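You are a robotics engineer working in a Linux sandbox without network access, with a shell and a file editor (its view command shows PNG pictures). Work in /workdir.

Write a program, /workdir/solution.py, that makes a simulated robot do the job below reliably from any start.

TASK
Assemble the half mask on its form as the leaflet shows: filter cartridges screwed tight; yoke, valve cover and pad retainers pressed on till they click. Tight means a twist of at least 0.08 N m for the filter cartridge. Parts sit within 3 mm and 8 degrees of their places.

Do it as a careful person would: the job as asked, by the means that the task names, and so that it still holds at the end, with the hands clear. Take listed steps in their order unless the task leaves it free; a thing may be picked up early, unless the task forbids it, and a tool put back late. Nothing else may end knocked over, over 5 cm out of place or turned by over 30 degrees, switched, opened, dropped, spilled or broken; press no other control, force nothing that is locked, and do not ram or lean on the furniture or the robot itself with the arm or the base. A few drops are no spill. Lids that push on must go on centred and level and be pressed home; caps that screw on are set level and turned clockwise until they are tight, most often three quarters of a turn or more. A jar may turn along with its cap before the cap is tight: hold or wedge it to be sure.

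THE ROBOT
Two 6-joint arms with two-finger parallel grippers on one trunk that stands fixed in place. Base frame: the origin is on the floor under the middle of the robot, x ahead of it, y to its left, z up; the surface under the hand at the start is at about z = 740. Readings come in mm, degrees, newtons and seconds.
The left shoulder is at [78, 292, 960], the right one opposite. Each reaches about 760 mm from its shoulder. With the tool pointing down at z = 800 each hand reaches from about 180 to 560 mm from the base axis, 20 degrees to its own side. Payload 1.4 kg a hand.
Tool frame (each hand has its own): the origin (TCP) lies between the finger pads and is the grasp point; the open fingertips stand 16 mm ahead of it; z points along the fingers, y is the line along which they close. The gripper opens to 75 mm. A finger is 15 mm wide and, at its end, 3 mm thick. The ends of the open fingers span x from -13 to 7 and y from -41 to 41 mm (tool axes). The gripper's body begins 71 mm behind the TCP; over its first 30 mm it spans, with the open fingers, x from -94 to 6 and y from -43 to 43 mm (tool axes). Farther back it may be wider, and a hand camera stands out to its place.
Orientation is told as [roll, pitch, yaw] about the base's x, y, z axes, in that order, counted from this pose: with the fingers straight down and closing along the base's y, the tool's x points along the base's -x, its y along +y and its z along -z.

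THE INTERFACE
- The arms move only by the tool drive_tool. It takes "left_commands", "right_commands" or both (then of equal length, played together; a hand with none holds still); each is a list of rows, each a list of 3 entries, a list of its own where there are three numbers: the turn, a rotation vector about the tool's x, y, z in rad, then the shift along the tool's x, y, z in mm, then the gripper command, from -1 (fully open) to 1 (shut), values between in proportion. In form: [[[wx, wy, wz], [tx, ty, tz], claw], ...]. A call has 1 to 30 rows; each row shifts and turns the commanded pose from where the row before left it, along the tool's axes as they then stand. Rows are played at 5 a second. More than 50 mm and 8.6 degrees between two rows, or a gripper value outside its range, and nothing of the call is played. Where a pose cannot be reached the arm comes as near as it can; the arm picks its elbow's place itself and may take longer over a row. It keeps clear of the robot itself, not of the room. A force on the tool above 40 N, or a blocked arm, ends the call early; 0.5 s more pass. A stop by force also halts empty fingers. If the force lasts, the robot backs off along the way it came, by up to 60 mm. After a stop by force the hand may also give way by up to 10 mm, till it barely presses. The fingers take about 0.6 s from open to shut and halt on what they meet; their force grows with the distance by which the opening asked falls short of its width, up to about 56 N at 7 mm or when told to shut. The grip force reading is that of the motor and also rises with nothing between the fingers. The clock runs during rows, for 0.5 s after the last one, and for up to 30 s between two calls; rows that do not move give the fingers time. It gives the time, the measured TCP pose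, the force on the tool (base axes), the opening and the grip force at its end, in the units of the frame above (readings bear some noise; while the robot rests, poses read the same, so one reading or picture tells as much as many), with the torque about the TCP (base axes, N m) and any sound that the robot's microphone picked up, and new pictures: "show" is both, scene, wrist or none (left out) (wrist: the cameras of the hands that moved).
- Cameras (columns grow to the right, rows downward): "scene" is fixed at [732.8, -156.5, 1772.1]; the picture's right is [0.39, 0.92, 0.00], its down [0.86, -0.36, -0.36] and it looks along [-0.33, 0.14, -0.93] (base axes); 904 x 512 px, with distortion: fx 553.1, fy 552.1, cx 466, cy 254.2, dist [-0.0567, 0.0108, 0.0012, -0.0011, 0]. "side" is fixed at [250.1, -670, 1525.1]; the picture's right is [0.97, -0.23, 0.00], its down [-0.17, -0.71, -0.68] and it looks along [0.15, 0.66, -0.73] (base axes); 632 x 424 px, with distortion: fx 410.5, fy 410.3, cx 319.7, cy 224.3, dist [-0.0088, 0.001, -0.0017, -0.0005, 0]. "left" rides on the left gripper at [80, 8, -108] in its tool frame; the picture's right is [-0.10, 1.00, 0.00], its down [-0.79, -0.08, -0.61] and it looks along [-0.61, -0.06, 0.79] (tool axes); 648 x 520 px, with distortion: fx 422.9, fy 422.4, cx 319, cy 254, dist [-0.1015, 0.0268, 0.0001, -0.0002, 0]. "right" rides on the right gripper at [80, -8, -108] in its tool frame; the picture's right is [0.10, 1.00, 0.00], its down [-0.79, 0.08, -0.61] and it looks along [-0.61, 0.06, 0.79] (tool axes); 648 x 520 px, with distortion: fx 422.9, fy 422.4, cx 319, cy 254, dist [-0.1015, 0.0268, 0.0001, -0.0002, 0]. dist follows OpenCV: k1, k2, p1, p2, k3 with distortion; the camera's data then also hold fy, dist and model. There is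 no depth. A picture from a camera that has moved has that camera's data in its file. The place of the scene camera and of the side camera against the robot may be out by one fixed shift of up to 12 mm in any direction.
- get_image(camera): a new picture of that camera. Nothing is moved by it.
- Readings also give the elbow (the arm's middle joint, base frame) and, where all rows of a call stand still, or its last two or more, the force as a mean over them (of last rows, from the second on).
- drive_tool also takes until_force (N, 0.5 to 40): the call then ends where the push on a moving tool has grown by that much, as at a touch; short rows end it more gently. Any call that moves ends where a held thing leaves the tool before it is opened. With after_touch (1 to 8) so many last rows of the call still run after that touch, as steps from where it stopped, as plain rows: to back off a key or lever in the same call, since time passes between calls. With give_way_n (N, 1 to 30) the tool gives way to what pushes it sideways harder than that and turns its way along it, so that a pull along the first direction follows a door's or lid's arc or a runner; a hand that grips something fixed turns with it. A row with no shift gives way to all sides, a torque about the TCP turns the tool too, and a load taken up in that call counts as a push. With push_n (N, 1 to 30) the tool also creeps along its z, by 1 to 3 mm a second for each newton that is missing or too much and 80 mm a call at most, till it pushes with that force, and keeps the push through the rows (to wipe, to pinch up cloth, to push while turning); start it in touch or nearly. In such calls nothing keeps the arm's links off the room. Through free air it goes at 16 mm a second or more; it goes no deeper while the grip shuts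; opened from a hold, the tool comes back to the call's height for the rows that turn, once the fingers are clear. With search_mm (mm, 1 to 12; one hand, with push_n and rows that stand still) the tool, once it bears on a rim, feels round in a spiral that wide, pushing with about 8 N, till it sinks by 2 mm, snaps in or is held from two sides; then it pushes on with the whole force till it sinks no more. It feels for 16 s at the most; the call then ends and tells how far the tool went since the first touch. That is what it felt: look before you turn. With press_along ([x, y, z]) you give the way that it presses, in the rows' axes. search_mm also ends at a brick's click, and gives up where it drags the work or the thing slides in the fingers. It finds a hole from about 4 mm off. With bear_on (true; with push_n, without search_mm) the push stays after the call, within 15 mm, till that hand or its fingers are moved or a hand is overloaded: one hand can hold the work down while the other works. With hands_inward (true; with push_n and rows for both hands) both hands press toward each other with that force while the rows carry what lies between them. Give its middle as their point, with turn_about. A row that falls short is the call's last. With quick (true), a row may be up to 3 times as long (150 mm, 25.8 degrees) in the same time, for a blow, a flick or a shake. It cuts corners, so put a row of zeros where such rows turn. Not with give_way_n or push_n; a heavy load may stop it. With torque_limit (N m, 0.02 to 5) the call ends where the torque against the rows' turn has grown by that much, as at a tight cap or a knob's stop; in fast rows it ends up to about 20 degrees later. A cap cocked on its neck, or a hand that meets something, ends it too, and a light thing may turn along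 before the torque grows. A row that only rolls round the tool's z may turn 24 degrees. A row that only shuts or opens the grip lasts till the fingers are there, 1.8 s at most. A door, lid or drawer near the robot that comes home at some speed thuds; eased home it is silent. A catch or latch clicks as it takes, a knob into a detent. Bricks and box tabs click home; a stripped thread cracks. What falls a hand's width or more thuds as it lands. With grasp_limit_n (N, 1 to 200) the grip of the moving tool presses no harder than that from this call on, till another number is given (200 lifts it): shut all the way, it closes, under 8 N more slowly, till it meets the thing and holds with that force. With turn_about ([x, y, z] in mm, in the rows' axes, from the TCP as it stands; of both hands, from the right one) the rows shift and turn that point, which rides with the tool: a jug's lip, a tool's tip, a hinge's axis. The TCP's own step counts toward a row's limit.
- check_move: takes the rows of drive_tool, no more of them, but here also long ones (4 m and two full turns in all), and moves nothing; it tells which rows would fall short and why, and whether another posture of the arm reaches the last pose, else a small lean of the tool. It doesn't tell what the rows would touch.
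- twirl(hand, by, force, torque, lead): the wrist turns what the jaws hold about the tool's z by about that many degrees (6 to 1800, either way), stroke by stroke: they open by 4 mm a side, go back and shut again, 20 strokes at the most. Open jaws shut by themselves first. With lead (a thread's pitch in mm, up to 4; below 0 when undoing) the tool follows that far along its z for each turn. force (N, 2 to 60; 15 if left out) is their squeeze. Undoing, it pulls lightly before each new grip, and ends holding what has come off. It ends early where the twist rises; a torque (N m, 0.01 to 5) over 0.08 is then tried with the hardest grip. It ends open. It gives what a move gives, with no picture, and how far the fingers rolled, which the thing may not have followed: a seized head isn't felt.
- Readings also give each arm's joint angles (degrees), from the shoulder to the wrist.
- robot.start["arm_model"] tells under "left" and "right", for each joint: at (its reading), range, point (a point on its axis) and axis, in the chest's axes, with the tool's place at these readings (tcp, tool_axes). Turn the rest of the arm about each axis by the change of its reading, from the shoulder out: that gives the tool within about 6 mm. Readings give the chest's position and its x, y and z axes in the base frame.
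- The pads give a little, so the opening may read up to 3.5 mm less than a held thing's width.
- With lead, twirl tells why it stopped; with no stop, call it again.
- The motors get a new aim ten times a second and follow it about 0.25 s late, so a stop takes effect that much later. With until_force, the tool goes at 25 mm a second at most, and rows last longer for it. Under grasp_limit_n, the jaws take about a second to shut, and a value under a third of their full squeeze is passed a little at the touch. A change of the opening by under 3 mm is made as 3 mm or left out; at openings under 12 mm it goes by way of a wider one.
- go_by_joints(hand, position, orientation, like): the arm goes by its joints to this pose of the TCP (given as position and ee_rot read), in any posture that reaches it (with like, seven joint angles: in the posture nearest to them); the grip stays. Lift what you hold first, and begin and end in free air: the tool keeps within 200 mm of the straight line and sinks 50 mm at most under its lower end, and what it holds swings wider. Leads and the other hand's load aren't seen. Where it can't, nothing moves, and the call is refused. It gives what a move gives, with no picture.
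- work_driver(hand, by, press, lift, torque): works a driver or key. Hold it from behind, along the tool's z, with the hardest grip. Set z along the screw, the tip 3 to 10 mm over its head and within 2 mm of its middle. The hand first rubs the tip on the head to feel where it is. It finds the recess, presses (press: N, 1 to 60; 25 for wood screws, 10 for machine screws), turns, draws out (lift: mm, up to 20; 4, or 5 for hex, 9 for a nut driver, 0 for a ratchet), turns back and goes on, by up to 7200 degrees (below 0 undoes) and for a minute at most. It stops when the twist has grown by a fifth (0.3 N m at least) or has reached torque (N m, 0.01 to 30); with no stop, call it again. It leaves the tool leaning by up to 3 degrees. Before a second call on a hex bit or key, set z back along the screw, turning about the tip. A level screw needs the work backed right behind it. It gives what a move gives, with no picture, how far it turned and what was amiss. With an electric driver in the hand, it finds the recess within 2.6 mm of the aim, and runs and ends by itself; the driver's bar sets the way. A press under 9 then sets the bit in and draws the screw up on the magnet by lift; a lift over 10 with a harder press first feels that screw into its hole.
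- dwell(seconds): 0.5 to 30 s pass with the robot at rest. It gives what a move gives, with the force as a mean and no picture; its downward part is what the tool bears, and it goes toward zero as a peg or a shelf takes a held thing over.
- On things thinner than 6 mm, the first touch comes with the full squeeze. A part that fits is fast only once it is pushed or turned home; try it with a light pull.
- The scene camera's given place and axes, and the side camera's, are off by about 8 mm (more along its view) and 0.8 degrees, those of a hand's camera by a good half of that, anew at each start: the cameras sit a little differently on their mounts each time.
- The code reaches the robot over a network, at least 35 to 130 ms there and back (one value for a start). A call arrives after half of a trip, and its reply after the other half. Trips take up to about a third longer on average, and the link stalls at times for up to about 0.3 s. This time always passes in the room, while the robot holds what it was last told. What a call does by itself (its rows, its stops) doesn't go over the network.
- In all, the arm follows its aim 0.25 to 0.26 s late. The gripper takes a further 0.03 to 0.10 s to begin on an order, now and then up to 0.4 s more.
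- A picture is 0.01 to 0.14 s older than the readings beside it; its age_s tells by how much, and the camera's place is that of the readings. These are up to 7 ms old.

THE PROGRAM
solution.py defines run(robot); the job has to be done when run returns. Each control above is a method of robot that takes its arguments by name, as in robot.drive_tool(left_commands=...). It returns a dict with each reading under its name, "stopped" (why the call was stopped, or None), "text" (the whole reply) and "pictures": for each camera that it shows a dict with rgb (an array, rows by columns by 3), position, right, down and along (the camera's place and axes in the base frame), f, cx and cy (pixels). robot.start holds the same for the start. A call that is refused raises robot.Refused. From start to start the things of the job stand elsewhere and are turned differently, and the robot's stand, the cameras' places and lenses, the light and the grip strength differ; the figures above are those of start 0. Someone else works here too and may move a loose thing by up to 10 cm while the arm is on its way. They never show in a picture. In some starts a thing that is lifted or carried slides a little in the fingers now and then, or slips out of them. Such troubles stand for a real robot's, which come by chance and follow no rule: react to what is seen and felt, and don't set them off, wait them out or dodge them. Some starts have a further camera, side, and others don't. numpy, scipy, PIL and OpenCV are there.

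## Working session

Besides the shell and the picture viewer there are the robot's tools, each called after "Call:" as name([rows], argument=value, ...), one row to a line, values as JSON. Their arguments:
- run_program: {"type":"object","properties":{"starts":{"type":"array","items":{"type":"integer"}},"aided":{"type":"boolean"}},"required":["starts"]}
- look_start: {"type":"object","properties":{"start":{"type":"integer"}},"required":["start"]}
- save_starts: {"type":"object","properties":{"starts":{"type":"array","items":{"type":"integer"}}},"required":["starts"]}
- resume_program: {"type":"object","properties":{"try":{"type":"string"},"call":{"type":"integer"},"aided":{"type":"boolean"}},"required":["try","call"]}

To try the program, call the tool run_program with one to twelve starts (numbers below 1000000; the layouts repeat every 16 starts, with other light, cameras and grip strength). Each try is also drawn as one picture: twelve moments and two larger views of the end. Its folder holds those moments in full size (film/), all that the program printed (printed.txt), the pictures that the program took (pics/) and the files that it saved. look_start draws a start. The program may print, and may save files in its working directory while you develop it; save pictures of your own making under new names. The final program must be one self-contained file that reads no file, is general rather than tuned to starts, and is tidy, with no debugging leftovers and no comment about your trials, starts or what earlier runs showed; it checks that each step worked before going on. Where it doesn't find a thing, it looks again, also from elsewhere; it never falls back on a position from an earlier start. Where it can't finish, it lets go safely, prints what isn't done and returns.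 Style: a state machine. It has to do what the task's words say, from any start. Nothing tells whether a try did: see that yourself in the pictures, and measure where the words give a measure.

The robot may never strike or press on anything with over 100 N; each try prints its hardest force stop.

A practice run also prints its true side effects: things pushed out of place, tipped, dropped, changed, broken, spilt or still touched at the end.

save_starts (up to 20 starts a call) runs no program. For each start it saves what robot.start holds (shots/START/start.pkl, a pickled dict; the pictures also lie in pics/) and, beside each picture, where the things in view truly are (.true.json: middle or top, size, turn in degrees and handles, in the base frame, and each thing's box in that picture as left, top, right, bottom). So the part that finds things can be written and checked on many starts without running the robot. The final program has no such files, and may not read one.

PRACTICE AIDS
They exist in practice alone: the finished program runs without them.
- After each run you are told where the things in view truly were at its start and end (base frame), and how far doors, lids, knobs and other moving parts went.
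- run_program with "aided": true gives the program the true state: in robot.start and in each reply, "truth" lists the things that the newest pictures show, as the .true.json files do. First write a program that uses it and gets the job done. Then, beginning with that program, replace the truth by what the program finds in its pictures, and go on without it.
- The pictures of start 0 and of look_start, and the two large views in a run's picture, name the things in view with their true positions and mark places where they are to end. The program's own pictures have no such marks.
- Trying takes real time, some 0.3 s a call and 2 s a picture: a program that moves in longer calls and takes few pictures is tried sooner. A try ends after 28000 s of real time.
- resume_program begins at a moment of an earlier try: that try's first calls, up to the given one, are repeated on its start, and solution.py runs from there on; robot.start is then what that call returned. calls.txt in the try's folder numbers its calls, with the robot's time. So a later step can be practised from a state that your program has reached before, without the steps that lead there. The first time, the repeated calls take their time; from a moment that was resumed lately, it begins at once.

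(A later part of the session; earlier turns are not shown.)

View /workdir/tmp/scenes0.png

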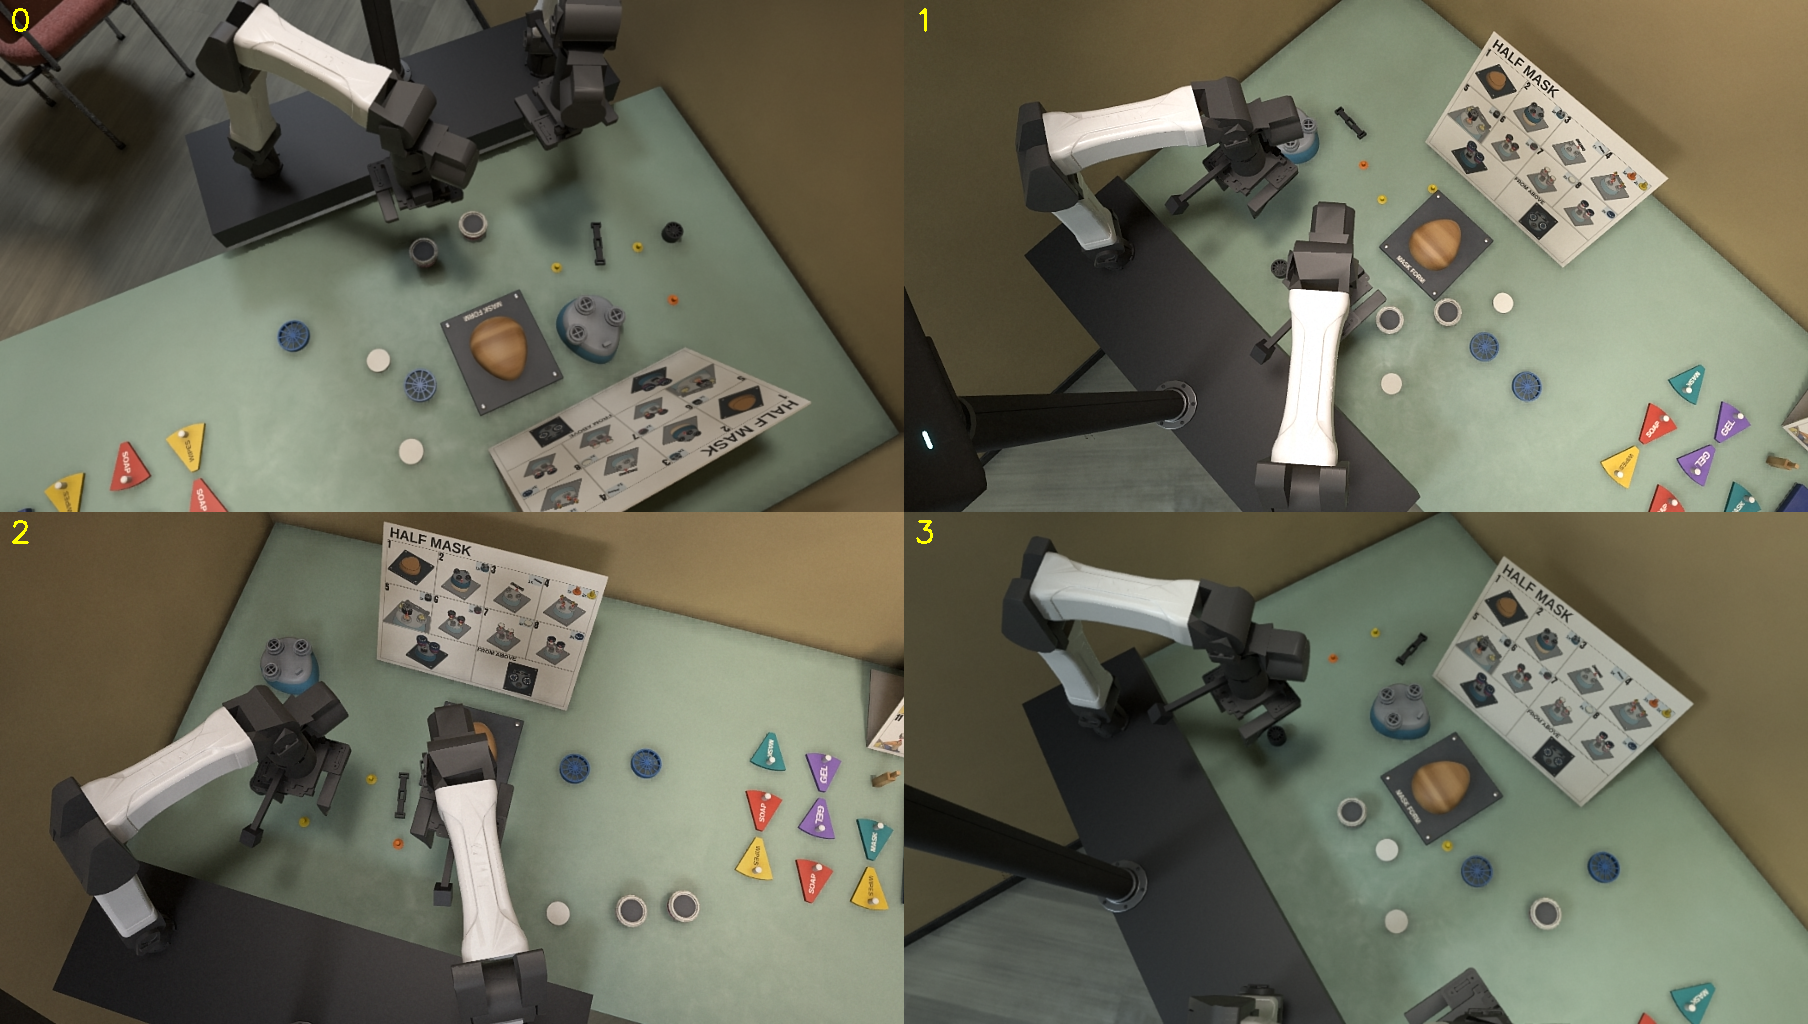

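View /workdir/tmp/scenes1.png

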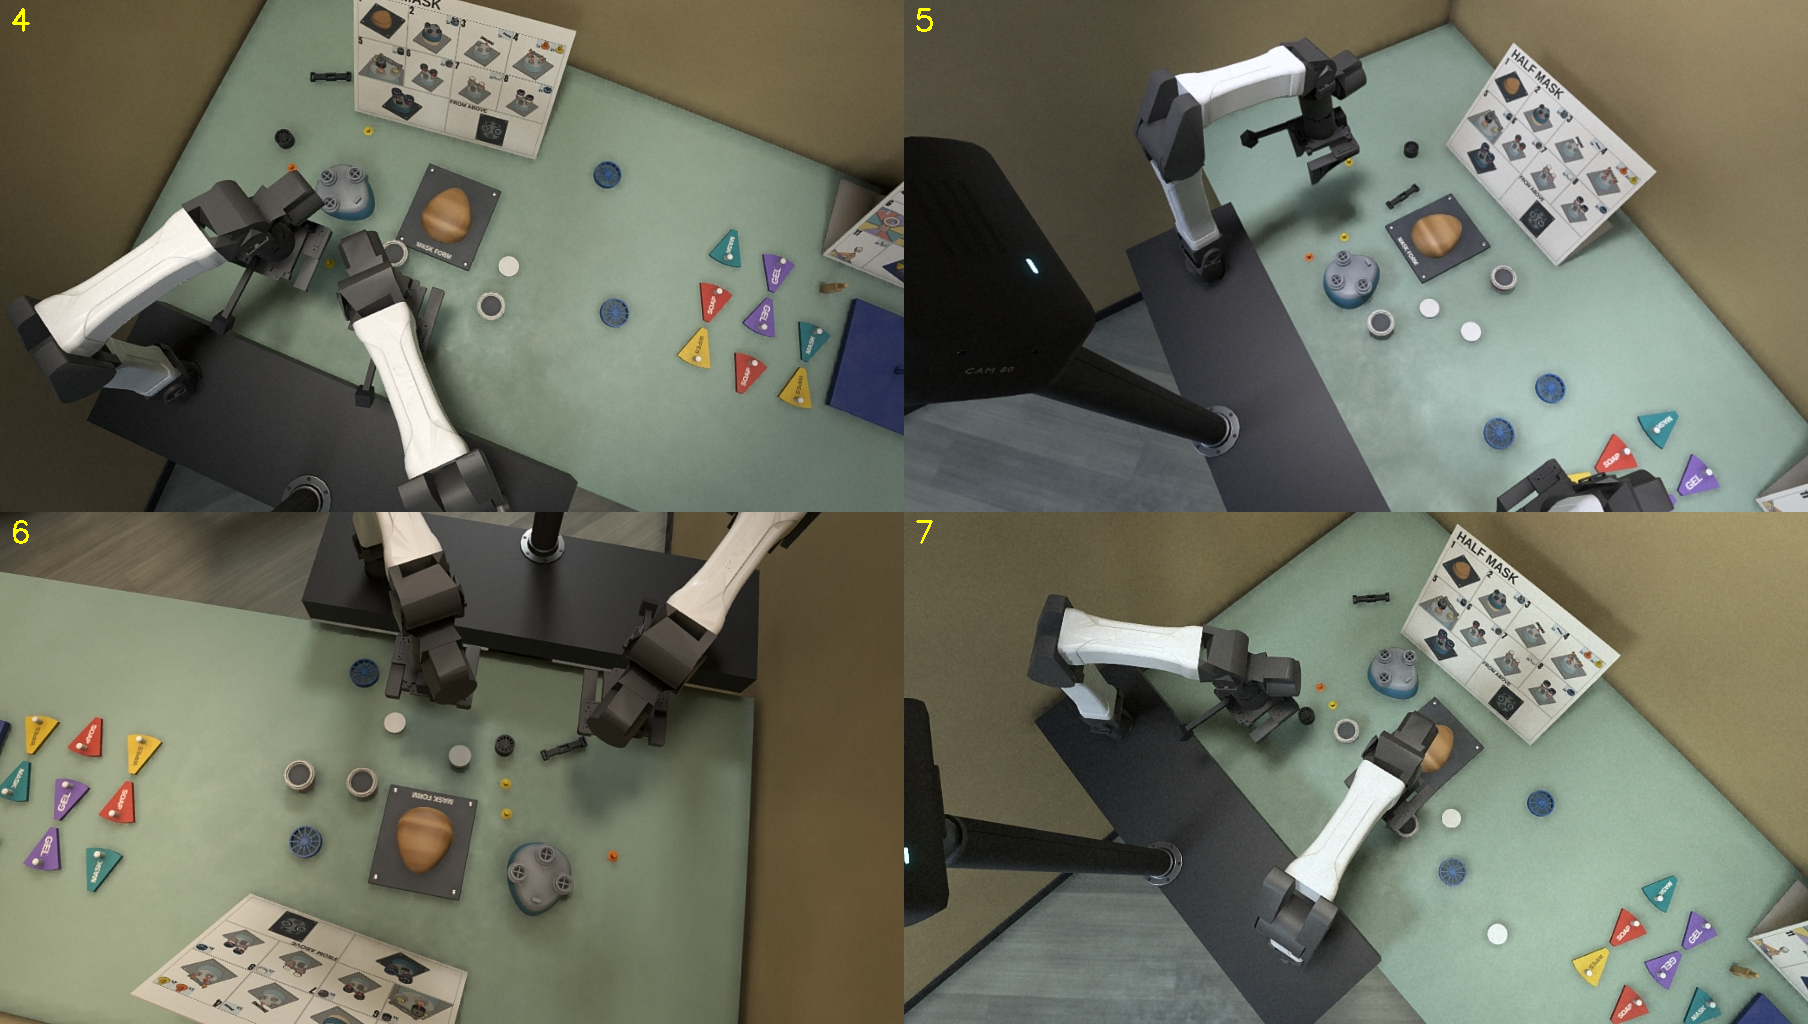

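View /workdir/tmp/scenes2.png

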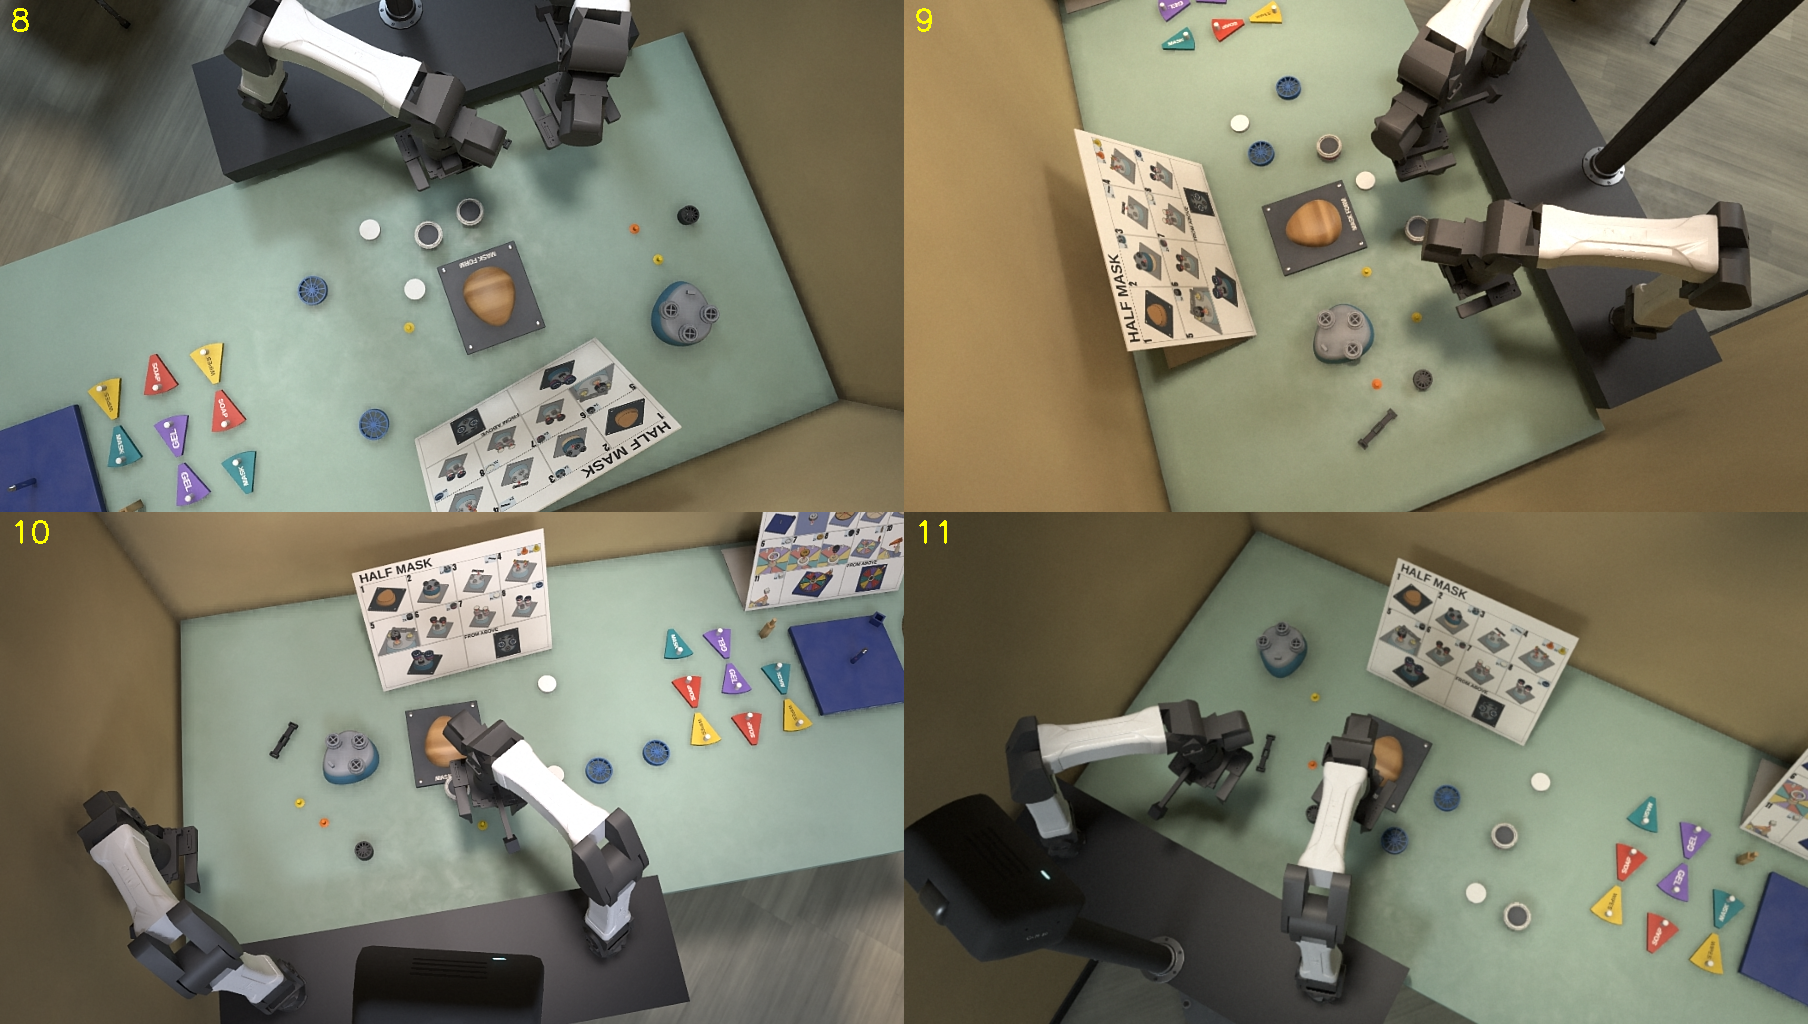

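View /workdir/tmp/scenes3.png

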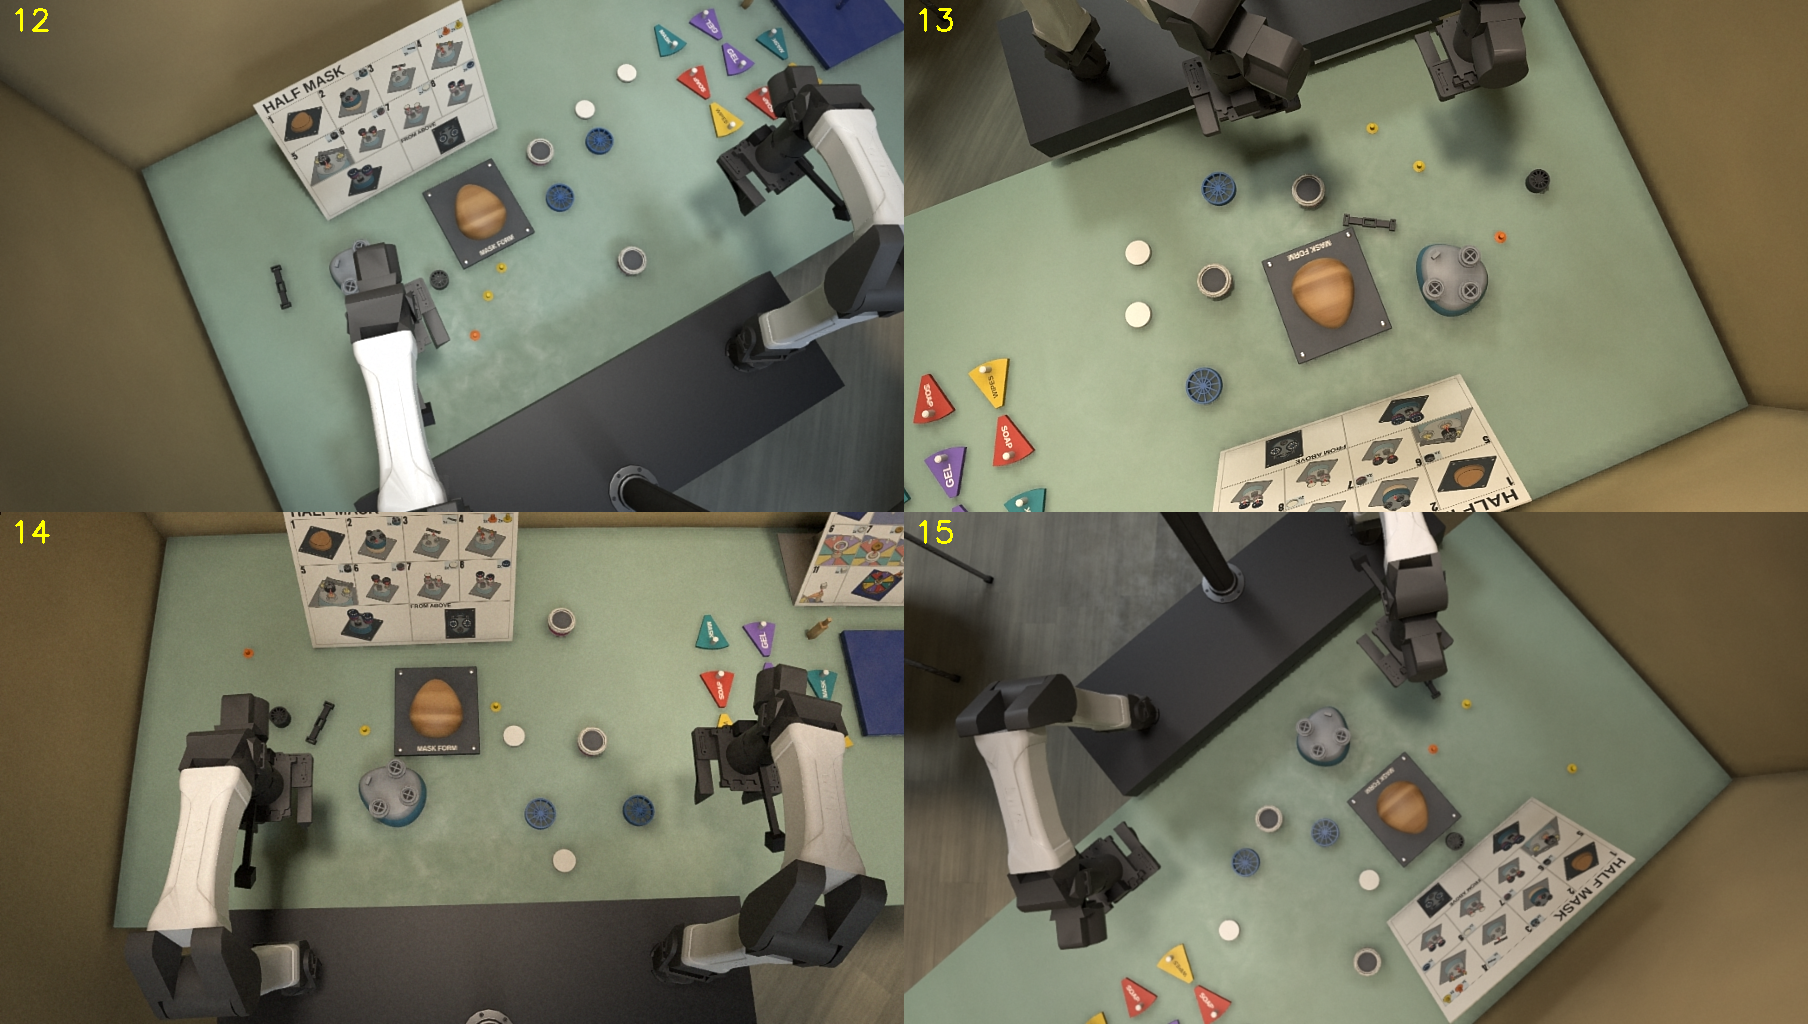

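```bash
cd /workdir; python3 -c "
import json,glob,collections,pickle
A=collections.defaultdict(list)
for s in range(16):
    seen={}
    for f in glob.glob(f'shots/{s}/pics/*.true.json'):
        for t in json.load(open(f))['things']:
            seen[(t['name'],tuple(t['centre']))]=t
    for k,t in seen.items(): A[t['name']].append((s,int(t['centre'][0]),int(t['centre'][1]),int(t['yaw'])))
    d=pickle.load(open(f'shots/{s}/start.pkl','rb'))
    print(s,len(seen),d['left_position'],d['left_ee_rot'],d['right_position'],d['right_ee_rot'], set((t['name'][:7],tuple(t['size']),t['tilt'],tuple(t['foot_top_z'])) for t in seen.values()).__len__(), min(t['foot_top_z'][0] for t in seen.values()))
for n,v in A.items():
    print(n,len(v), 'x',min(a[1] for a in v),max(a[1] for a in v),'y',min(a[2] for a in v),max(a[2] for a in v))
print(A['mask facepiece']);print(A['strap yoke'])
"; pip list 2>/dev/null; python3 -c "import cv2,scipy,numpy;print(cv2.__version__,scipy.__version__,numpy.__version__)"; which gcc g++
```

```text
0 12 [281.6, 180.2, 1033.0] [0.2, -0.2, -0.2] [266.3, -62.0, 971.3] [0.0, 0.0, 0.1] 8 740.0
1 12 [298.2, 149.3, 995.4] [-0.5, 0.2, 0.0] [255.4, -95.0, 1024.0] [0.1, 0.3, 0.2] 8 740.0
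2 12 [318.8, 97.0, 972.0] [-0.3, 0.0, -0.2] [302.6, -152.5, 1029.3] [1.6, -2.2, -0.1] 8 740.0
3 13 [256.9, 91.5, 1001.3] [-0.5, 0.1, -0.1] [265.1, -457.8, 1026.3] [-0.8, -0.1, -0.3] 9 740.0
4 12 [296.0, 157.4, 1001.9] [0.1, -0.2, -0.1] [270.5, -36.4, 970.9] [0.3, 0.0, 0.0] 8 740.0
5 16 [325.0, 358.5, 971.3] [0.3, 0.2, -0.4] [303.7, -383.8, 964.1] [-0.6, 0.6, 0.0] 10 740.0
6 12 [299.7, 146.3, 971.7] [-0.4, 0.1, -0.1] [303.0, -136.2, 970.8] [-0.2, 0.7, 0.0] 8 740.0
7 12 [263.5, 70.0, 972.4] [-0.4, 0.0, -0.3] [334.1, -210.6, 971.2] [0.2, 0.1, -0.1] 8 740.0
8 12 [284.6, 177.1, 1009.4] [0.1, -0.1, -0.1] [270.5, -31.3, 971.1] [0.1, 0.2, 0.2] 8 740.0
9 12 [302.5, 138.7, 971.7] [-0.2, 0.3, -0.2] [311.8, -109.3, 971.3] [-0.4, 1.2, 0.2] 8 740.0
10 12 [258.3, 467.5, 970.4] [0.6, 0.1, 0.0] [309.6, -126.1, 971.3] [-0.3, -0.1, 0.2] 9 739.0
11 12 [265.5, 66.1, 972.2] [-0.1, -0.3, -0.2] [339.6, -200.2, 971.4] [0.2, 0.3, 0.0] 8 740.0
12 15 [326.0, 225.0, 998.0] [0.9, 0.3, 0.1] [277.0, -438.9, 969.4] [-0.8, 0.2, 0.0] 10 740.0
13 12 [316.1, 234.4, 970.6] [-0.1, 0.6, -0.1] [265.8, -61.8, 1012.4] [-0.1, 0.0, 0.1] 8 740.0
14 16 [281.0, 313.1, 971.4] [-0.2, 0.1, -0.1] [307.7, -378.7, 967.9] [-0.6, 0.3, -0.2] 11 740.0
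15 15 [300.1, 144.3, 1013.7] [-0.1, 0.4, -0.1] [253.7, -473.6, 970.3] [-0.9, 0.2, 0.0] 10 740.0
mask facepiece 16 x 318 717 y -46 336
inlet valve 32 x 299 733 y -227 474
outlet valve 16 x 266 695 y -32 475
dust pad 32 x 244 688 y -573 37
valve cover 16 x 272 678 y -96 428
strap yoke 16 x 228 757 y -10 414
filter cartridge 32 x 302 744 y -586 55
pad retainer 32 x 241 774 y -537 -117
yellow wedge 6 x 493 493 y -709 -409
red wedge 8 x 475 590 y -722 -409
purple wedge 1 x 608 608 y -623 -623
[(0, 589, 153, -89), (1, 506, 289, -43), (2, 633, 300, 149), (3, 572, 56, -156), (4, 514, 200, 164), (5, 326, 177, -85), (6, 584, 98, -93), (7, 614, 17, 180), (8, 717, 336, 65), (9, 576, 127, -68), (10, 548, 155, 33), (11, 697, 179, 113), (12, 552, 253, -40), (13, 603, 138, 111), (14, 381, 169, -22), (15, 318, -46, 35)]
[(0, 436, 254, 157), (1, 624, 222, -95), (2, 429, -10, -168), (3, 683, 183, -162), (4, 757, 355, -67), (5, 540, 315, 8), (6, 325, 112, -60), (7, 710, 213, 143), (8, 228, 97, -140), (9, 569, 324, 25), (10, 623, 300, -36), (11, 448, 79, 14), (12, 604, 414, -9), (13, 463, 45, -118), (14, 533, 314, -23), (15, 370, 209, 169)]
4.12.0 1.16.1 2.3.5which: no gcc in (/usr/local/sbin:/usr/local/bin:/usr/sbin:/usr/bin:/sbin:/bin)
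which: no g++ in (/usr/local/sbin:/usr/local/bin:/usr/sbin:/usr/bin:/sbin:/bin)
```

```bash
mkdir -p /workdir/dev; cd /workdir/dev; cat > base.py <<'EOF'
import numpy as np, cv2, pickle, time
from scipy.spatial.transform import Rotation as Rot

R0 = np.diag([-1.0, 1.0, -1.0])
def rpy2R(rpy): return Rot.from_euler('xyz', rpy, degrees=True).as_matrix() @ R0
def R2rpy(R): return Rot.from_matrix(R @ R0).as_euler('xyz', degrees=True)
def rv2R(v): return Rot.from_rotvec(v).as_matrix()
def R2rv(R): return Rot.from_matrix(R).as_rotvec()
def cam_R(c):
    M = np.array([c['right'], c['down'], c['along']], float).T
    u, _, vt = np.linalg.svd(M); return u @ vt
def cam_K(c): return np.array([[c['f'], 0, c['cx']], [0, c.get('fy', c['f']), c['cy']], [0, 0, 1.0]])
def rays(c, uv):
    uv = np.asarray(uv, float).reshape(-1, 1, 2)
    n = cv2.undistortPoints(uv, cam_K(c), np.array(c.get('dist', np.zeros(5)), float)).reshape(-1, 2)
    return np.c_[n, np.ones(len(n))] @ cam_R(c).T
def on_plane(c, uv, z):
    d = rays(c, uv); p = np.array(c['position'], float)
    return p + d * ((z - p[2]) / d[:, 2:3])
def project(c, P):
    P = (np.asarray(P, float).reshape(-1, 3) - np.array(c['position'])) @ cam_R(c)
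    uv, _ = cv2.projectPoints(P, np.zeros(3), np.zeros(3), cam_K(c), np.array(c.get('dist', np.zeros(5)), float))
    return uv.reshape(-1, 2)
EOF
python3 -c "
from base import *
for s,uv in [(0,[(686,349),(488,446),(520,290),(441,320),(482,415),(563,374)]),(1,[(522,142),(659,267),(534,190),(476,247),(531,300),(590,241)])]:
    d=pickle.load(open(f'../shots/{s}/start.pkl','rb'))
    print(on_plane(d['pictures']['scene'],uv,742).round())
d=pickle.load(open(f'../shots/0/start.pkl','rb'))
def tri(cs,uvs):
    A=0;b=0
    for c,uv in zip(cs,uvs):
        r=rays(c,uv)[0];r/=np.linalg.norm(r);M=np.eye(3)-np.outer(r,r);A=A+M;b=b+M@c['position']
    return np.linalg.solve(A,b)
print(tri([d['pictures']['scene'],d['pictures']['side']],[(811,402),(445,63)]))
"

```

```text
[[ 703.  309.  742.]
 [ 714. -106.  742.]
 [ 473.   68.  742.]
 [ 469.  -97.  742.]
 [ 661.  -95.  742.]
 [ 652.   73.  742.]]
[[ 702.   72.  742.]
 [ 700. -340.  742.]
 [ 636.  -27.  742.]
 [ 451.  -28.  742.]
 [ 452. -192.  742.]
 [ 637. -194.  742.]]
[842.5271399  322.90712936 995.88804771]
```

```bash
cd /workdir/dev; cat > mot0.py <<'EOF'

class Bot:
    def __init__(s, robot):
        s.r = robot; s.last = robot.start; s.n = 0
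        s.cmd = {h: s.pose(h) for h in ('left', 'right')}
        s.claw = {'left': -1.0, 'right': -1.0}
        s.log = []
    def pose(s, h):
        return np.array(s.last[h + '_position'], float), rpy2R(s.last[h + '_ee_rot'])
    def rows(s, h, p, R, step=45, turn=8, claw=None):
        p0, Ra = s.cmd[h]; p = np.array(p, float)
        w = R2rv(Ra.T @ R)
        n = int(max(1, np.ceil(np.linalg.norm(p - p0) / step), np.ceil(np.degrees(np.linalg.norm(w)) / turn)))
        out = []
        if claw is not None: s.claw[h] = claw
        for i in range(n):
            Ri = Ra @ rv2R(w * i / n)
            out.append([list(map(float, w / n)), list(map(float, Ri.T @ (p - p0) / n)), float(s.claw[h])])
        s.cmd[h] = (p, R)
        return out
    def drive(s, h, rows, **kw):
        for i in range(0, len(rows), 30):
            s.last = s.r.drive_tool(**{h + '_commands': rows[i:i + 30]}, **kw)
            if s.last['stopped']: print('STOPPED', s.last['stopped'])
        return s.last
    def move(s, h, p, R, step=45, turn=8, claw=None, **kw):
        r = s.drive(h, s.rows(h, p, R, step, turn, claw), **kw)
        q, Q = s.pose(h)
        print('%.1f' % r['t'], h, 'cmd', np.round(p, 1), 'err', np.round(q - p, 1), 'rot', np.degrees(R2rv(Q @ R.T)).round(1), 'F', r[h + '_force'], 'w', r[h+'_grip_width'], 'j', r[h + '_joint angles'])
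        return r
    def snap(s, cam, tag=''):
        r = s.r.get_image(camera=cam)
        d = {k: v for k, v in r.items()}; d['tag'] = tag; d['cam'] = cam
        d['reading'] = {k: v for k, v in s.last.items() if k not in ('pictures', 'text')}
        pickle.dump(d, open('snap_%03d.pkl' % s.n, 'wb')); s.n += 1
        return r['pictures'][cam]
EOF
cat > e1.py <<'EOF'

def run(robot):
    np.set_printoptions(suppress=True, linewidth=200)
    b = Bot(robot)
    h = 'left'
    b.move('right', [300, -300, 1000], rpy2R([0, 0, 0]))
    print(b.last['text'])
    b.move(h, [450, 200, 1000], rpy2R([0, 0, 0]))
    bot = np.array([705, 0, 742.]); up = np.array([138, 0, 254.]) / 289; nrm = np.array([-0.879, 0, 0.477])
    R = rpy2R([0, -45, 0])
    for v, ys in ((235, (250, 150, 50, -50)), (145, (-50, 50, 150, 250)), (60, (200, 0))):
        for y in ys:
            tgt = bot + up * v + [0, y, 0]
            cam = tgt + nrm * 190
            p = cam - R @ np.array([80, 8, -108.])
            b.move(h, p, R)
            b.snap(h, 'leaflet')
    print(b.r.get_image(camera='scene')['text'])
EOF
cat base.py mot0.py e1.py > ../solution.py; python3 -c "
from base import *
R=rpy2R([0,-45,0]);print(R.round(2))
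bot = np.array([705, 0, 742.]); up = np.array([138, 0, 254.]) / 289; nrm = np.array([-0.879, 0, 0.477])
for v in (235,145,60):
    cam=bot+up*v+nrm*190
    p=cam-R@[80,8,-108]
    print(p,[( (p+R@q-bot)@nrm).round() for q in ([0,0,16],[-94,0,-71],[-94,0,-101],[-94,0,-200])])
"
```

```text
[[-0.71  0.    0.71]
 [ 0.    1.    0.  ]
 [-0.71  0.   -0.71]]
[ 783.14060774   -8.         1019.37080251] [np.float64(48.0), np.float64(105.0), np.float64(134.0), np.float64(229.0)]
[740.16482919  -8.         940.27045649] [np.float64(48.0), np.float64(105.0), np.float64(134.0), np.float64(229.0)]
[699.57659389  -8.         865.56457414] [np.float64(48.0), np.float64(105.0), np.float64(134.0), np.float64(229.0)]
```

```bash
cd /workdir/dev; sed -i 's/rpy2R(\[0, -45, 0\])/rpy2R([0, -38, 0])/; s/nrm \* 190/nrm * 200/' e1.py; cat base.py mot0.py e1.py > ../solution.py
```

```text
(no output)
```

Call:
run_program(starts=[0], aided=true)

```text
start 0: the program ran to its end; ended at 16 s after 23 calls; force stops 0; side effects: none; picture: runs/003_start0/film.png
truly, at the start (base frame, mm): mask facepiece middle [589.0, 153.0, 773.0], turned -89.0 degrees; inlet valve middle [447.0, 154.0, 748.0], turned 134.0 degrees; inlet valve middle [475.0, 327.0, 748.0], turned -105.0 degrees; outlet valve middle [601.0, 334.0, 748.0], turned -16.0 degrees; dust pad middle [479.0, -238.0, 745.0], turned -161.0 degrees; dust pad middle [655.0, -242.0, 745.0], turned -25.0 degrees; valve cover middle [478.0, 404.0, 752.0], turned -105.0 degrees; strap yoke middle [436.0, 254.0, 746.0], turned 157.0 degrees; filter cartridge middle [302.0, 35.0, 758.0], turned 129.0 degrees; pad retainer middle [370.0, -371.0, 747.0], turned -13.0 degrees; filter cartridge middle [318.0,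 -79.0, 758.0], turned 15.0 degrees; pad retainer middle [554.0, -184.0, 747.0], turned 179.0 degrees
truly, at the end (base frame, mm): mask facepiece middle [589.0, 153.0, 773.0], turned -89.0 degrees; inlet valve middle [447.0, 154.0, 748.0], turned 134.0 degrees; inlet valve middle [475.0, 327.0, 748.0], turned -105.0 degrees; outlet valve middle [601.0, 334.0, 748.0], turned -16.0 degrees; dust pad middle [479.0, -238.0, 745.0], turned -161.0 degrees; dust pad middle [655.0, -242.0, 745.0], turned -25.0 degrees; valve cover middle [478.0, 404.0, 752.0], turned -105.0 degrees; strap yoke middle [436.0, 254.0, 746.0], turned 157.0 degrees; filter cartridge middle [302.0, 35.0, 758.0], turned 129.0 degrees; pad retainer middle [370.0, -371.0, 747.0], turned -13.0 degrees; filter cartridge middle [318.0, -79.0, 758.0], turned 15.0 degrees; pad retainer middle [554.0, -184.0, 747.0], turned 179.0 degrees; leaflet middle [795.0, 97.0, 873.0], turned -88.0 degrees; yellow wedge middle [493.0, -609.0, 753.0], turned 180.0 degrees
1] rot [-0.5 -0.2  0.1] F [-1.4, 0.8, -1.7] w 74.9 j [0.2, 2.6, 0.0, 97.6, 79.5, 90.5, 0.1]
t: 1.8
left_position: [281.6, 180.3, 1033.0]
left_ee_rot: [0.2, -0.2, -0.2]
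left_force: [-0.1, -0.3, 0.4]
left_wrist_torque: [0.02, 0.0, 0.01]
left_grip_width: 74.9
left_finger_force: 0.1
left_joint angles: [24.4, 5.2, 0.0, 87.0, 87.7, 90.2, 24.2]
left_elbow: [100.1, 282.1, 1223.1]
right_position: [300.5, -300.9, 998.9]
right_ee_rot: [-0.5, -0.2, 0.1]
right_force: [-1.4, 0.8, -1.7]
right_wrist_torque: [-0.05, -0.08, -0.09]
right_grip_width: 74.9
right_finger_force: 0.1
right_joint angles: [0.2, 2.6, 0.0, 97.6, 79.5, 90.5, 0.1]
right_elbow: [92.0, -300.1, 1224.1]
right joints allow a turn about the tool's z of: [120.0, -120.0]
chest position: [0.0, 0.0, 959.9]
chest axes: [[1.0, 0.0, 0.0], [0.0, 1.0, 0.0], [0.0, 0.0, 1.0]]
3.0 left cmd [ 450  200 1000] err [-85.3 -11.6  16. ] rot [ 0.2 -0.4  0. ] F [0.5, 0.3, 0.7] w 74.9 j [17.9, 21.7, 0.0, 70.2, 87.7, 90.3, 17.9]
4.6 left cmd [ 770.9  242.  1008.1] err [-232.9  -28.9   16. ] rot [-0.4 16.1 -0.1] F [-1.0, 0.0, 0.7] w 74.9 j [10.7, 52.4, 0.0, 17.0, 88.9, 93.6, 9.9]
5.5 left cmd [ 770.9  142.  1008.1] err [-233.9   61.5   10.2] rot [-0.3 16.7 -0.4] F [2.2, -0.3, -1.0] w 74.9 j [11.8, 52.9, 0.0, 17.4, 88.7, 93.8, 10.8]
6.3 left cmd [ 770.9   42.  1008.1] err [-235.3  139.9    9.9] rot [-0.6 16.  -0.5] F [-1.6, 0.9, -0.1] w 74.9 j [14.3, 53.3, 0.0, 16.7, 88.4, 94.6, 13.1]
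7.2 left cmd [ 770.9  -58.  1008.1] err [-234.6  228.9    7.6] rot [-0.7 15.6 -0.6] F [-2.4, -0.3, 0.5] w 74.9 j [15.6, 54.0, 0.0, 16.2, 88.1, 95.0, 14.3]
8.8 left cmd [728. -58. 929.] err [-255.4  227.7   19.9] rot [-0.2 16.5 -0.1] F [9.1, -2.5, 2.7] w 74.9 j [18.3, 25.9, 0.0, 79.7, 53.8, 96.4, 17.1]
10.1 left cmd [728.  42. 929.] err [-253.5  227.2   19.8] rot [-0.  16.4  0.3] F [4.2, -0.1, 1.3] w 74.9 j [4.5, 21.5, 0.0, 86.1, 50.9, 91.8, 4.5]
11.4 left cmd [728. 142. 929.] err [-256.5  228.8   22.8] rot [-0.  15.8  0.3] F [-7.3, -1.0, -2.2] w 74.9 j [-10.3, 21.4, 0.0, 85.7, 51.0, 86.3, -9.2]
12.7 left cmd [728. 242. 929.] err [-256.5  227.6   22.6] rot [-0.1 16.   0.4] F [-5.2, -2.8, -3.1] w 74.9 j [-23.5, 28.7, 0.0, 75.0, 55.8, 81.6, -21.6]
13.9 left cmd [687.4 192.  854.3] err [-274.2  231.1   36.4] rot [-0.5 16.1 -0.4] F [7.8, 3.4, 1.0] w 74.9 j [-20.6, 15.6, 0.0, 107.5, 36.6, 81.9, -19.3]
15.6 left cmd [687.4  -8.  854.3] err [-277.4  228.3   38.5] rot [-0.5 15.9 -0.5] F [-4.8, 2.5, -1.2] w 74.9 j [13.3, 11.6, 0.0, 112.2, 34.5, 94.3, 12.2]
taken
```

```bash
cd /workdir/dev; cat > kin.py <<'EOF'

class Kin:
    def __init__(s, m, chest):
        keep = [0, 1, 3, 4, 5, 6]
        s.at = np.array(m['at'], float)[keep]
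        s.lim = np.array(m['range'], float)[keep]
        s.pt = np.array(m['point'], float)[keep] + chest
        s.ax = np.array(m['axis'], float)[keep]; s.ax /= np.linalg.norm(s.ax, axis=1)[:, None]
        s.p = np.array(m['tcp'], float) + chest
        u, _, vt = np.linalg.svd(np.array(m['tool_axes'], float).T); s.R = u @ vt
    def fk(s, q, jac=False):
        R = np.eye(3); t = np.zeros(3); A = []; P = []
        for a, p, d in zip(s.ax, s.pt, np.radians(q - s.at)):
            A.append(R @ a); P.append(R @ p + t)
            Rj = cv2.Rodrigues(a * d)[0]
            t = t + R @ (p - Rj @ p); R = R @ Rj
        p = R @ s.p + t
        if not jac: return p, R @ s.R
        A = np.array(A); P = np.array(P)
        return p, R @ s.R, np.vstack([np.cross(A, p - P).T, A.T]), P
    def ik(s, p, R, q0=None):
        q = np.array([0, 30, 80, 60, 90, 0.]) if q0 is None else np.array(q0, float)
        for i in range(60):
            a, A, J, _ = s.fk(q, True)
            e = np.r_[p - a, 200 * cv2.Rodrigues(R @ A.T)[0].ravel()]
            if np.linalg.norm(e) < 0.05: return q
            J[3:] *= 200
            d = np.degrees(np.linalg.solve(J.T @ J + 25 * np.eye(6), J.T @ e))
            q = q + d * min(1, 20 / np.abs(d).max())
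        return None
    def margin(s, q):
        return -99 if q is None else min((q - s.lim[:, 0]).min(), (s.lim[:, 1] - q).min())
EOF
python3 -c "
from base import *
exec(open('kin.py').read())
np.set_printoptions(suppress=True,precision=1,linewidth=200)
d=pickle.load(open(f'../shots/0/start.pkl','rb'))
for h in ('left','right'):
    k=Kin(d['arm_model'][h],np.array(d['chest position']))
    p,R,J,P=k.fk(np.array([0,0,90,90,90,0.]),True)
    print(h,p,R,P,J[3:].T,sep='\n')
    for q in ([0,90,2,88,90,0],[0,80,20,80,90,0],[0,90,12,78,90,0],[0,90,20,70,90,0]):
        print(q,k.fk(np.array(q,float))[0])
k=Kin(d['arm_model']['left'],np.array(d['chest position']))
print(k.fk(np.array([10.7, 52.4, 17.0, 88.9, 93.6, 9.9]))[0])
for z in (745,800,850,900,950):
  for pitch in (20,10,0,-10,-20,-30,-40,-50,-60):
    ok=[x for x in range(150,900,5) if k.margin(k.ik(np.array([x,300,z.__float__()]),rpy2R([0,pitch,0])))>1]
    print(z,pitch,(min(ok),max(ok)) if ok else None,end=' | ')
  print()
"
```

```text
left
[ 281.   300.  1043.6]
[[-1.  0. -0.]
 [ 0.  1.  0.]
 [ 0.  0. -1.]]
[[  60.   300.   919. ]
 [  80.   300.   959.9]
 [  80.   300.  1223.9]
 [ 325.   300.  1283.9]
 [ 364.5  300.  1210. ]
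 [ 325.   300.  1174.6]]
[[ 0.  0. -1.]
 [ 0.  1.  0.]
 [ 0.  1. -0.]
 [ 0.  1. -0.]
 [ 1. -0.  0.]
 [ 0. -0.  1.]]
[0, 90, 2, 88, 90, 0] [546.9 300.  771. ]
[0, 80, 20, 80, 90, 0] [547.7 300.  782. ]
[0, 90, 12, 78, 90, 0] [552.1 300.  727.4]
[0, 90, 20, 70, 90, 0] [550.7 300.  692.2]
right
[ 280.9 -300.1 1043.5]
[[-1. -0. -0.]
 [-0.  1. -0.]
 [ 0. -0. -1.]]
[[  60.  -300.   919. ]
 [  80.  -300.   959.9]
 [  80.  -299.9 1223.9]
 [ 325.  -300.  1283.9]
 [ 364.5 -299.9 1209.9]
 [ 325.  -300.  1174.6]]
[[ 0.  0.  1.]
 [-0.  1.  0.]
 [-0.  1.  0.]
 [-0.  1.  0.]
 [-1. -0.  0.]
 [-0. -0. -1.]]
[0, 90, 2, 88, 90, 0] [ 546.9 -300.   771. ]
[0, 80, 20, 80, 90, 0] [ 547.7 -300.   781.9]
[0, 90, 12, 78, 90, 0] [ 552.1 -300.   727.3]
[0, 90, 20, 70, 90, 0] [ 550.7 -300.   692.1]
[ 538.1  212.6 1023.9]
745 20 (150, 465) | 745 10 (150, 510) | 745 0 (150, 550) | 745 -10 (165, 590) | 745 -20 (210, 635) | 745 -30 (255, 675) | 745 -40 (295, 715) | 745 -50 (325, 750) | 745 -60 (395, 775) | 
800 20 (150, 450) | 800 10 (150, 500) | 800 0 (150, 545) | 800 -10 (150, 585) | 800 -20 (160, 630) | 800 -30 (220, 670) | 800 -40 (275, 710) | 800 -50 (325, 750) | 800 -60 (360, 780) | 
850 20 (150, 425) | 850 10 (150, 480) | 850 0 (150, 530) | 850 -10 (150, 575) | 850 -20 (150, 620) | 850 -30 (150, 660) | 850 -40 (175, 705) | 850 -50 (280, 745) | 850 -60 (345, 780) | 
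900 20 (150, 385) | 900 10 (150, 450) | 900 0 (150, 510) | 900 -10 (150, 560) | 900 -20 (150, 600) | 900 -30 (150, 645) | 900 -40 (150, 690) | 900 -50 (200, 735) | 900 -60 (245, 770) | 
950 20 (150, 310) | 950 10 (150, 395) | 950 0 (150, 470) | 950 -10 (150, 530) | 950 -20 (150, 580) | 950 -30 (150, 625) | 950 -40 (150, 675) | 950 -50 (165, 720) | 950 -60 (220, 760) | 
```

```bash
cd /workdir/dev; python3 -c "
from base import *
import json,glob
uv={0:(499,348),1:(531,245),2:(470,236),3:(537,275),4:(447,216),5:(533,237),6:(425,327),7:(527,237),8:(489,295),9:(411,224),10:(449,228),11:(474,246),12:(480,211),13:(420,291),14:(436,197),15:(499,295)}
for s in range(16):
    d=pickle.load(open(f'../shots/{s}/start.pkl','rb'))
    P=on_plane(d['pictures']['scene'],uv[s],770)[0]
    seen={}
    for f in glob.glob(f'../shots/{s}/pics/*.true.json'):
        for t in json.load(open(f))['things']:
            if 'wedge' not in t['name']: seen[(t['name'],tuple(t['centre']))]=t
    r=lambda P:(int(np.hypot(P[0]-60,P[1]-300)),int(np.hypot(P[0]-60,P[1]+300)))
    print(s,P.round()[:2],r(P),' '.join('%s:%d%s'%(k[0].split()[-1][:3] if 'valve'!=k[0][-5:] else k[0][:3],min(r(k[1])),'LR'[int(np.argmin(r(k[1])))]) for k in sorted(seen)))
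"
cat > e1.py <<'EOF'

def run(robot):
    np.set_printoptions(suppress=True, linewidth=200)
    b = Bot(robot)
    h = 'left'
    b.move('right', [300, -300, 1000], rpy2R([0, 0, 0]))
    R = rpy2R([0, -40, 0])
    b.move(h, [300, 200, 1000], rpy2R([0, -20, 0]))
    b.move(h, [450, 200, 1000], R)
    bot = np.array([705, 0, 742.]); up = np.array([138, 0, 254.]) / 289; nrm = np.array([-0.879, 0, 0.477])
    for v, ys, pitch in ((215, (250, 150), -60), (130, (150, 250), -55), (50, (200,), -45)):
        for y in ys:
            R = rpy2R([0, pitch, 0])
            tgt = bot + up * v + [0, y, 0]
            cam = tgt + np.array([-1, 0, .35]) * 205
            p = cam - R @ np.array([80, 8, -108.])
            b.move(h, p, R)
            b.snap(h, 'leaflet')
    for v, ys, pitch in ((50, (50,), -45), (130, (50, -50), -55), (215, (-50, 50), -60)):
        for y in ys:
            R = rpy2R([0, pitch, -27])
            tgt = bot + up * v + [0, y, 0]
            cam = tgt + np.array([-.89, .45, .35]) * 230
            p = cam - R @ np.array([80, 8, -108.])
            b.move(h, p, R)
            b.snap(h, 'leaflet')
EOF
cat base.py mot0.py e1.py > ../solution.py
```

```text
0 [566. -20.] (599, 578) pad:423R pad:597R car:358L car:339R inl:413L inl:415L fac:549L out:542L ret:318R ret:507R yok:378L cov:430L
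1 [ 532. -112.] (626, 507) pad:213R pad:500R car:327R car:401R inl:549L inl:644R fac:446L out:541L ret:404R ret:436R yok:569L cov:306L
2 [ 546. -124.] (644, 516) pad:235R pad:331R car:325R car:410R inl:301L inl:454L fac:573L out:383R ret:515R ret:588R yok:469R cov:314L
3 [ 550. -127.] (650, 519) pad:270R pad:353R car:381R car:527R inl:441R inl:579L fac:567L out:462L ret:453R ret:680R yok:633L cov:300L
4 [535. -17.] (571, 552) pad:406L pad:457R car:368R car:447L inl:329L inl:614L fac:464L out:467L ret:448R ret:714R yok:699L cov:525L
5 [534. 152.] (496, 655) pad:462L pad:496R car:363L car:628L inl:302L inl:450L fac:293L out:206L ret:364R ret:510R yok:480L cov:583L
6 [ 554. -118.] (646, 526) pad:286R pad:384R car:412R car:424R inl:457L inl:498L fac:561L out:462L ret:181R ret:538R yok:324L cov:410R
7 [ 526. -191.] (676, 478) pad:419R pad:416R car:329R car:467R inl:370R inl:459L fac:622L out:440L ret:352R ret:608R yok:655L cov:394L
8 [539.   1.] (564, 565) pad:290R pad:447R car:432R car:388R inl:507R inl:538L fac:657L out:460L ret:363R ret:656R yok:263L cov:489L
9 [ 533. -123.] (634, 504) pad:368R pad:590R car:391R car:401R inl:387L inl:507L fac:544L out:483L ret:475R ret:552R yok:509L cov:392L
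10 [562. -86.] (633, 545) pad:377R pad:604R car:396R car:439R inl:342R inl:408L fac:509L out:360L ret:383R ret:457R yok:563L cov:313L
11 [ 579. -159.] (692, 537) pad:370R pad:653R car:421R car:495R inl:417L inl:622L fac:648L out:494R ret:340R ret:484R yok:446L cov:371R
12 [529. -10.] (562, 551) pad:595R pad:652R car:255R car:555R inl:414L inl:468R fac:494L out:330L ret:454R ret:513R yok:555L cov:440L
13 [559. -76.] (624, 546) pad:310R pad:418R car:412R car:409R inl:302L inl:362L fac:566L out:512L ret:274R ret:564R yok:476L cov:443L
14 [563. 102.] (540, 643) pad:233R pad:490R car:420R car:690R inl:462L inl:563R fac:346L out:658L ret:330R ret:276R yok:473L cov:493L
15 [547. -22.] (583, 560) pad:476R pad:572R car:322R car:684R inl:414L inl:673L fac:362R out:473L ret:359R ret:434R yok:323L cov:680L
```

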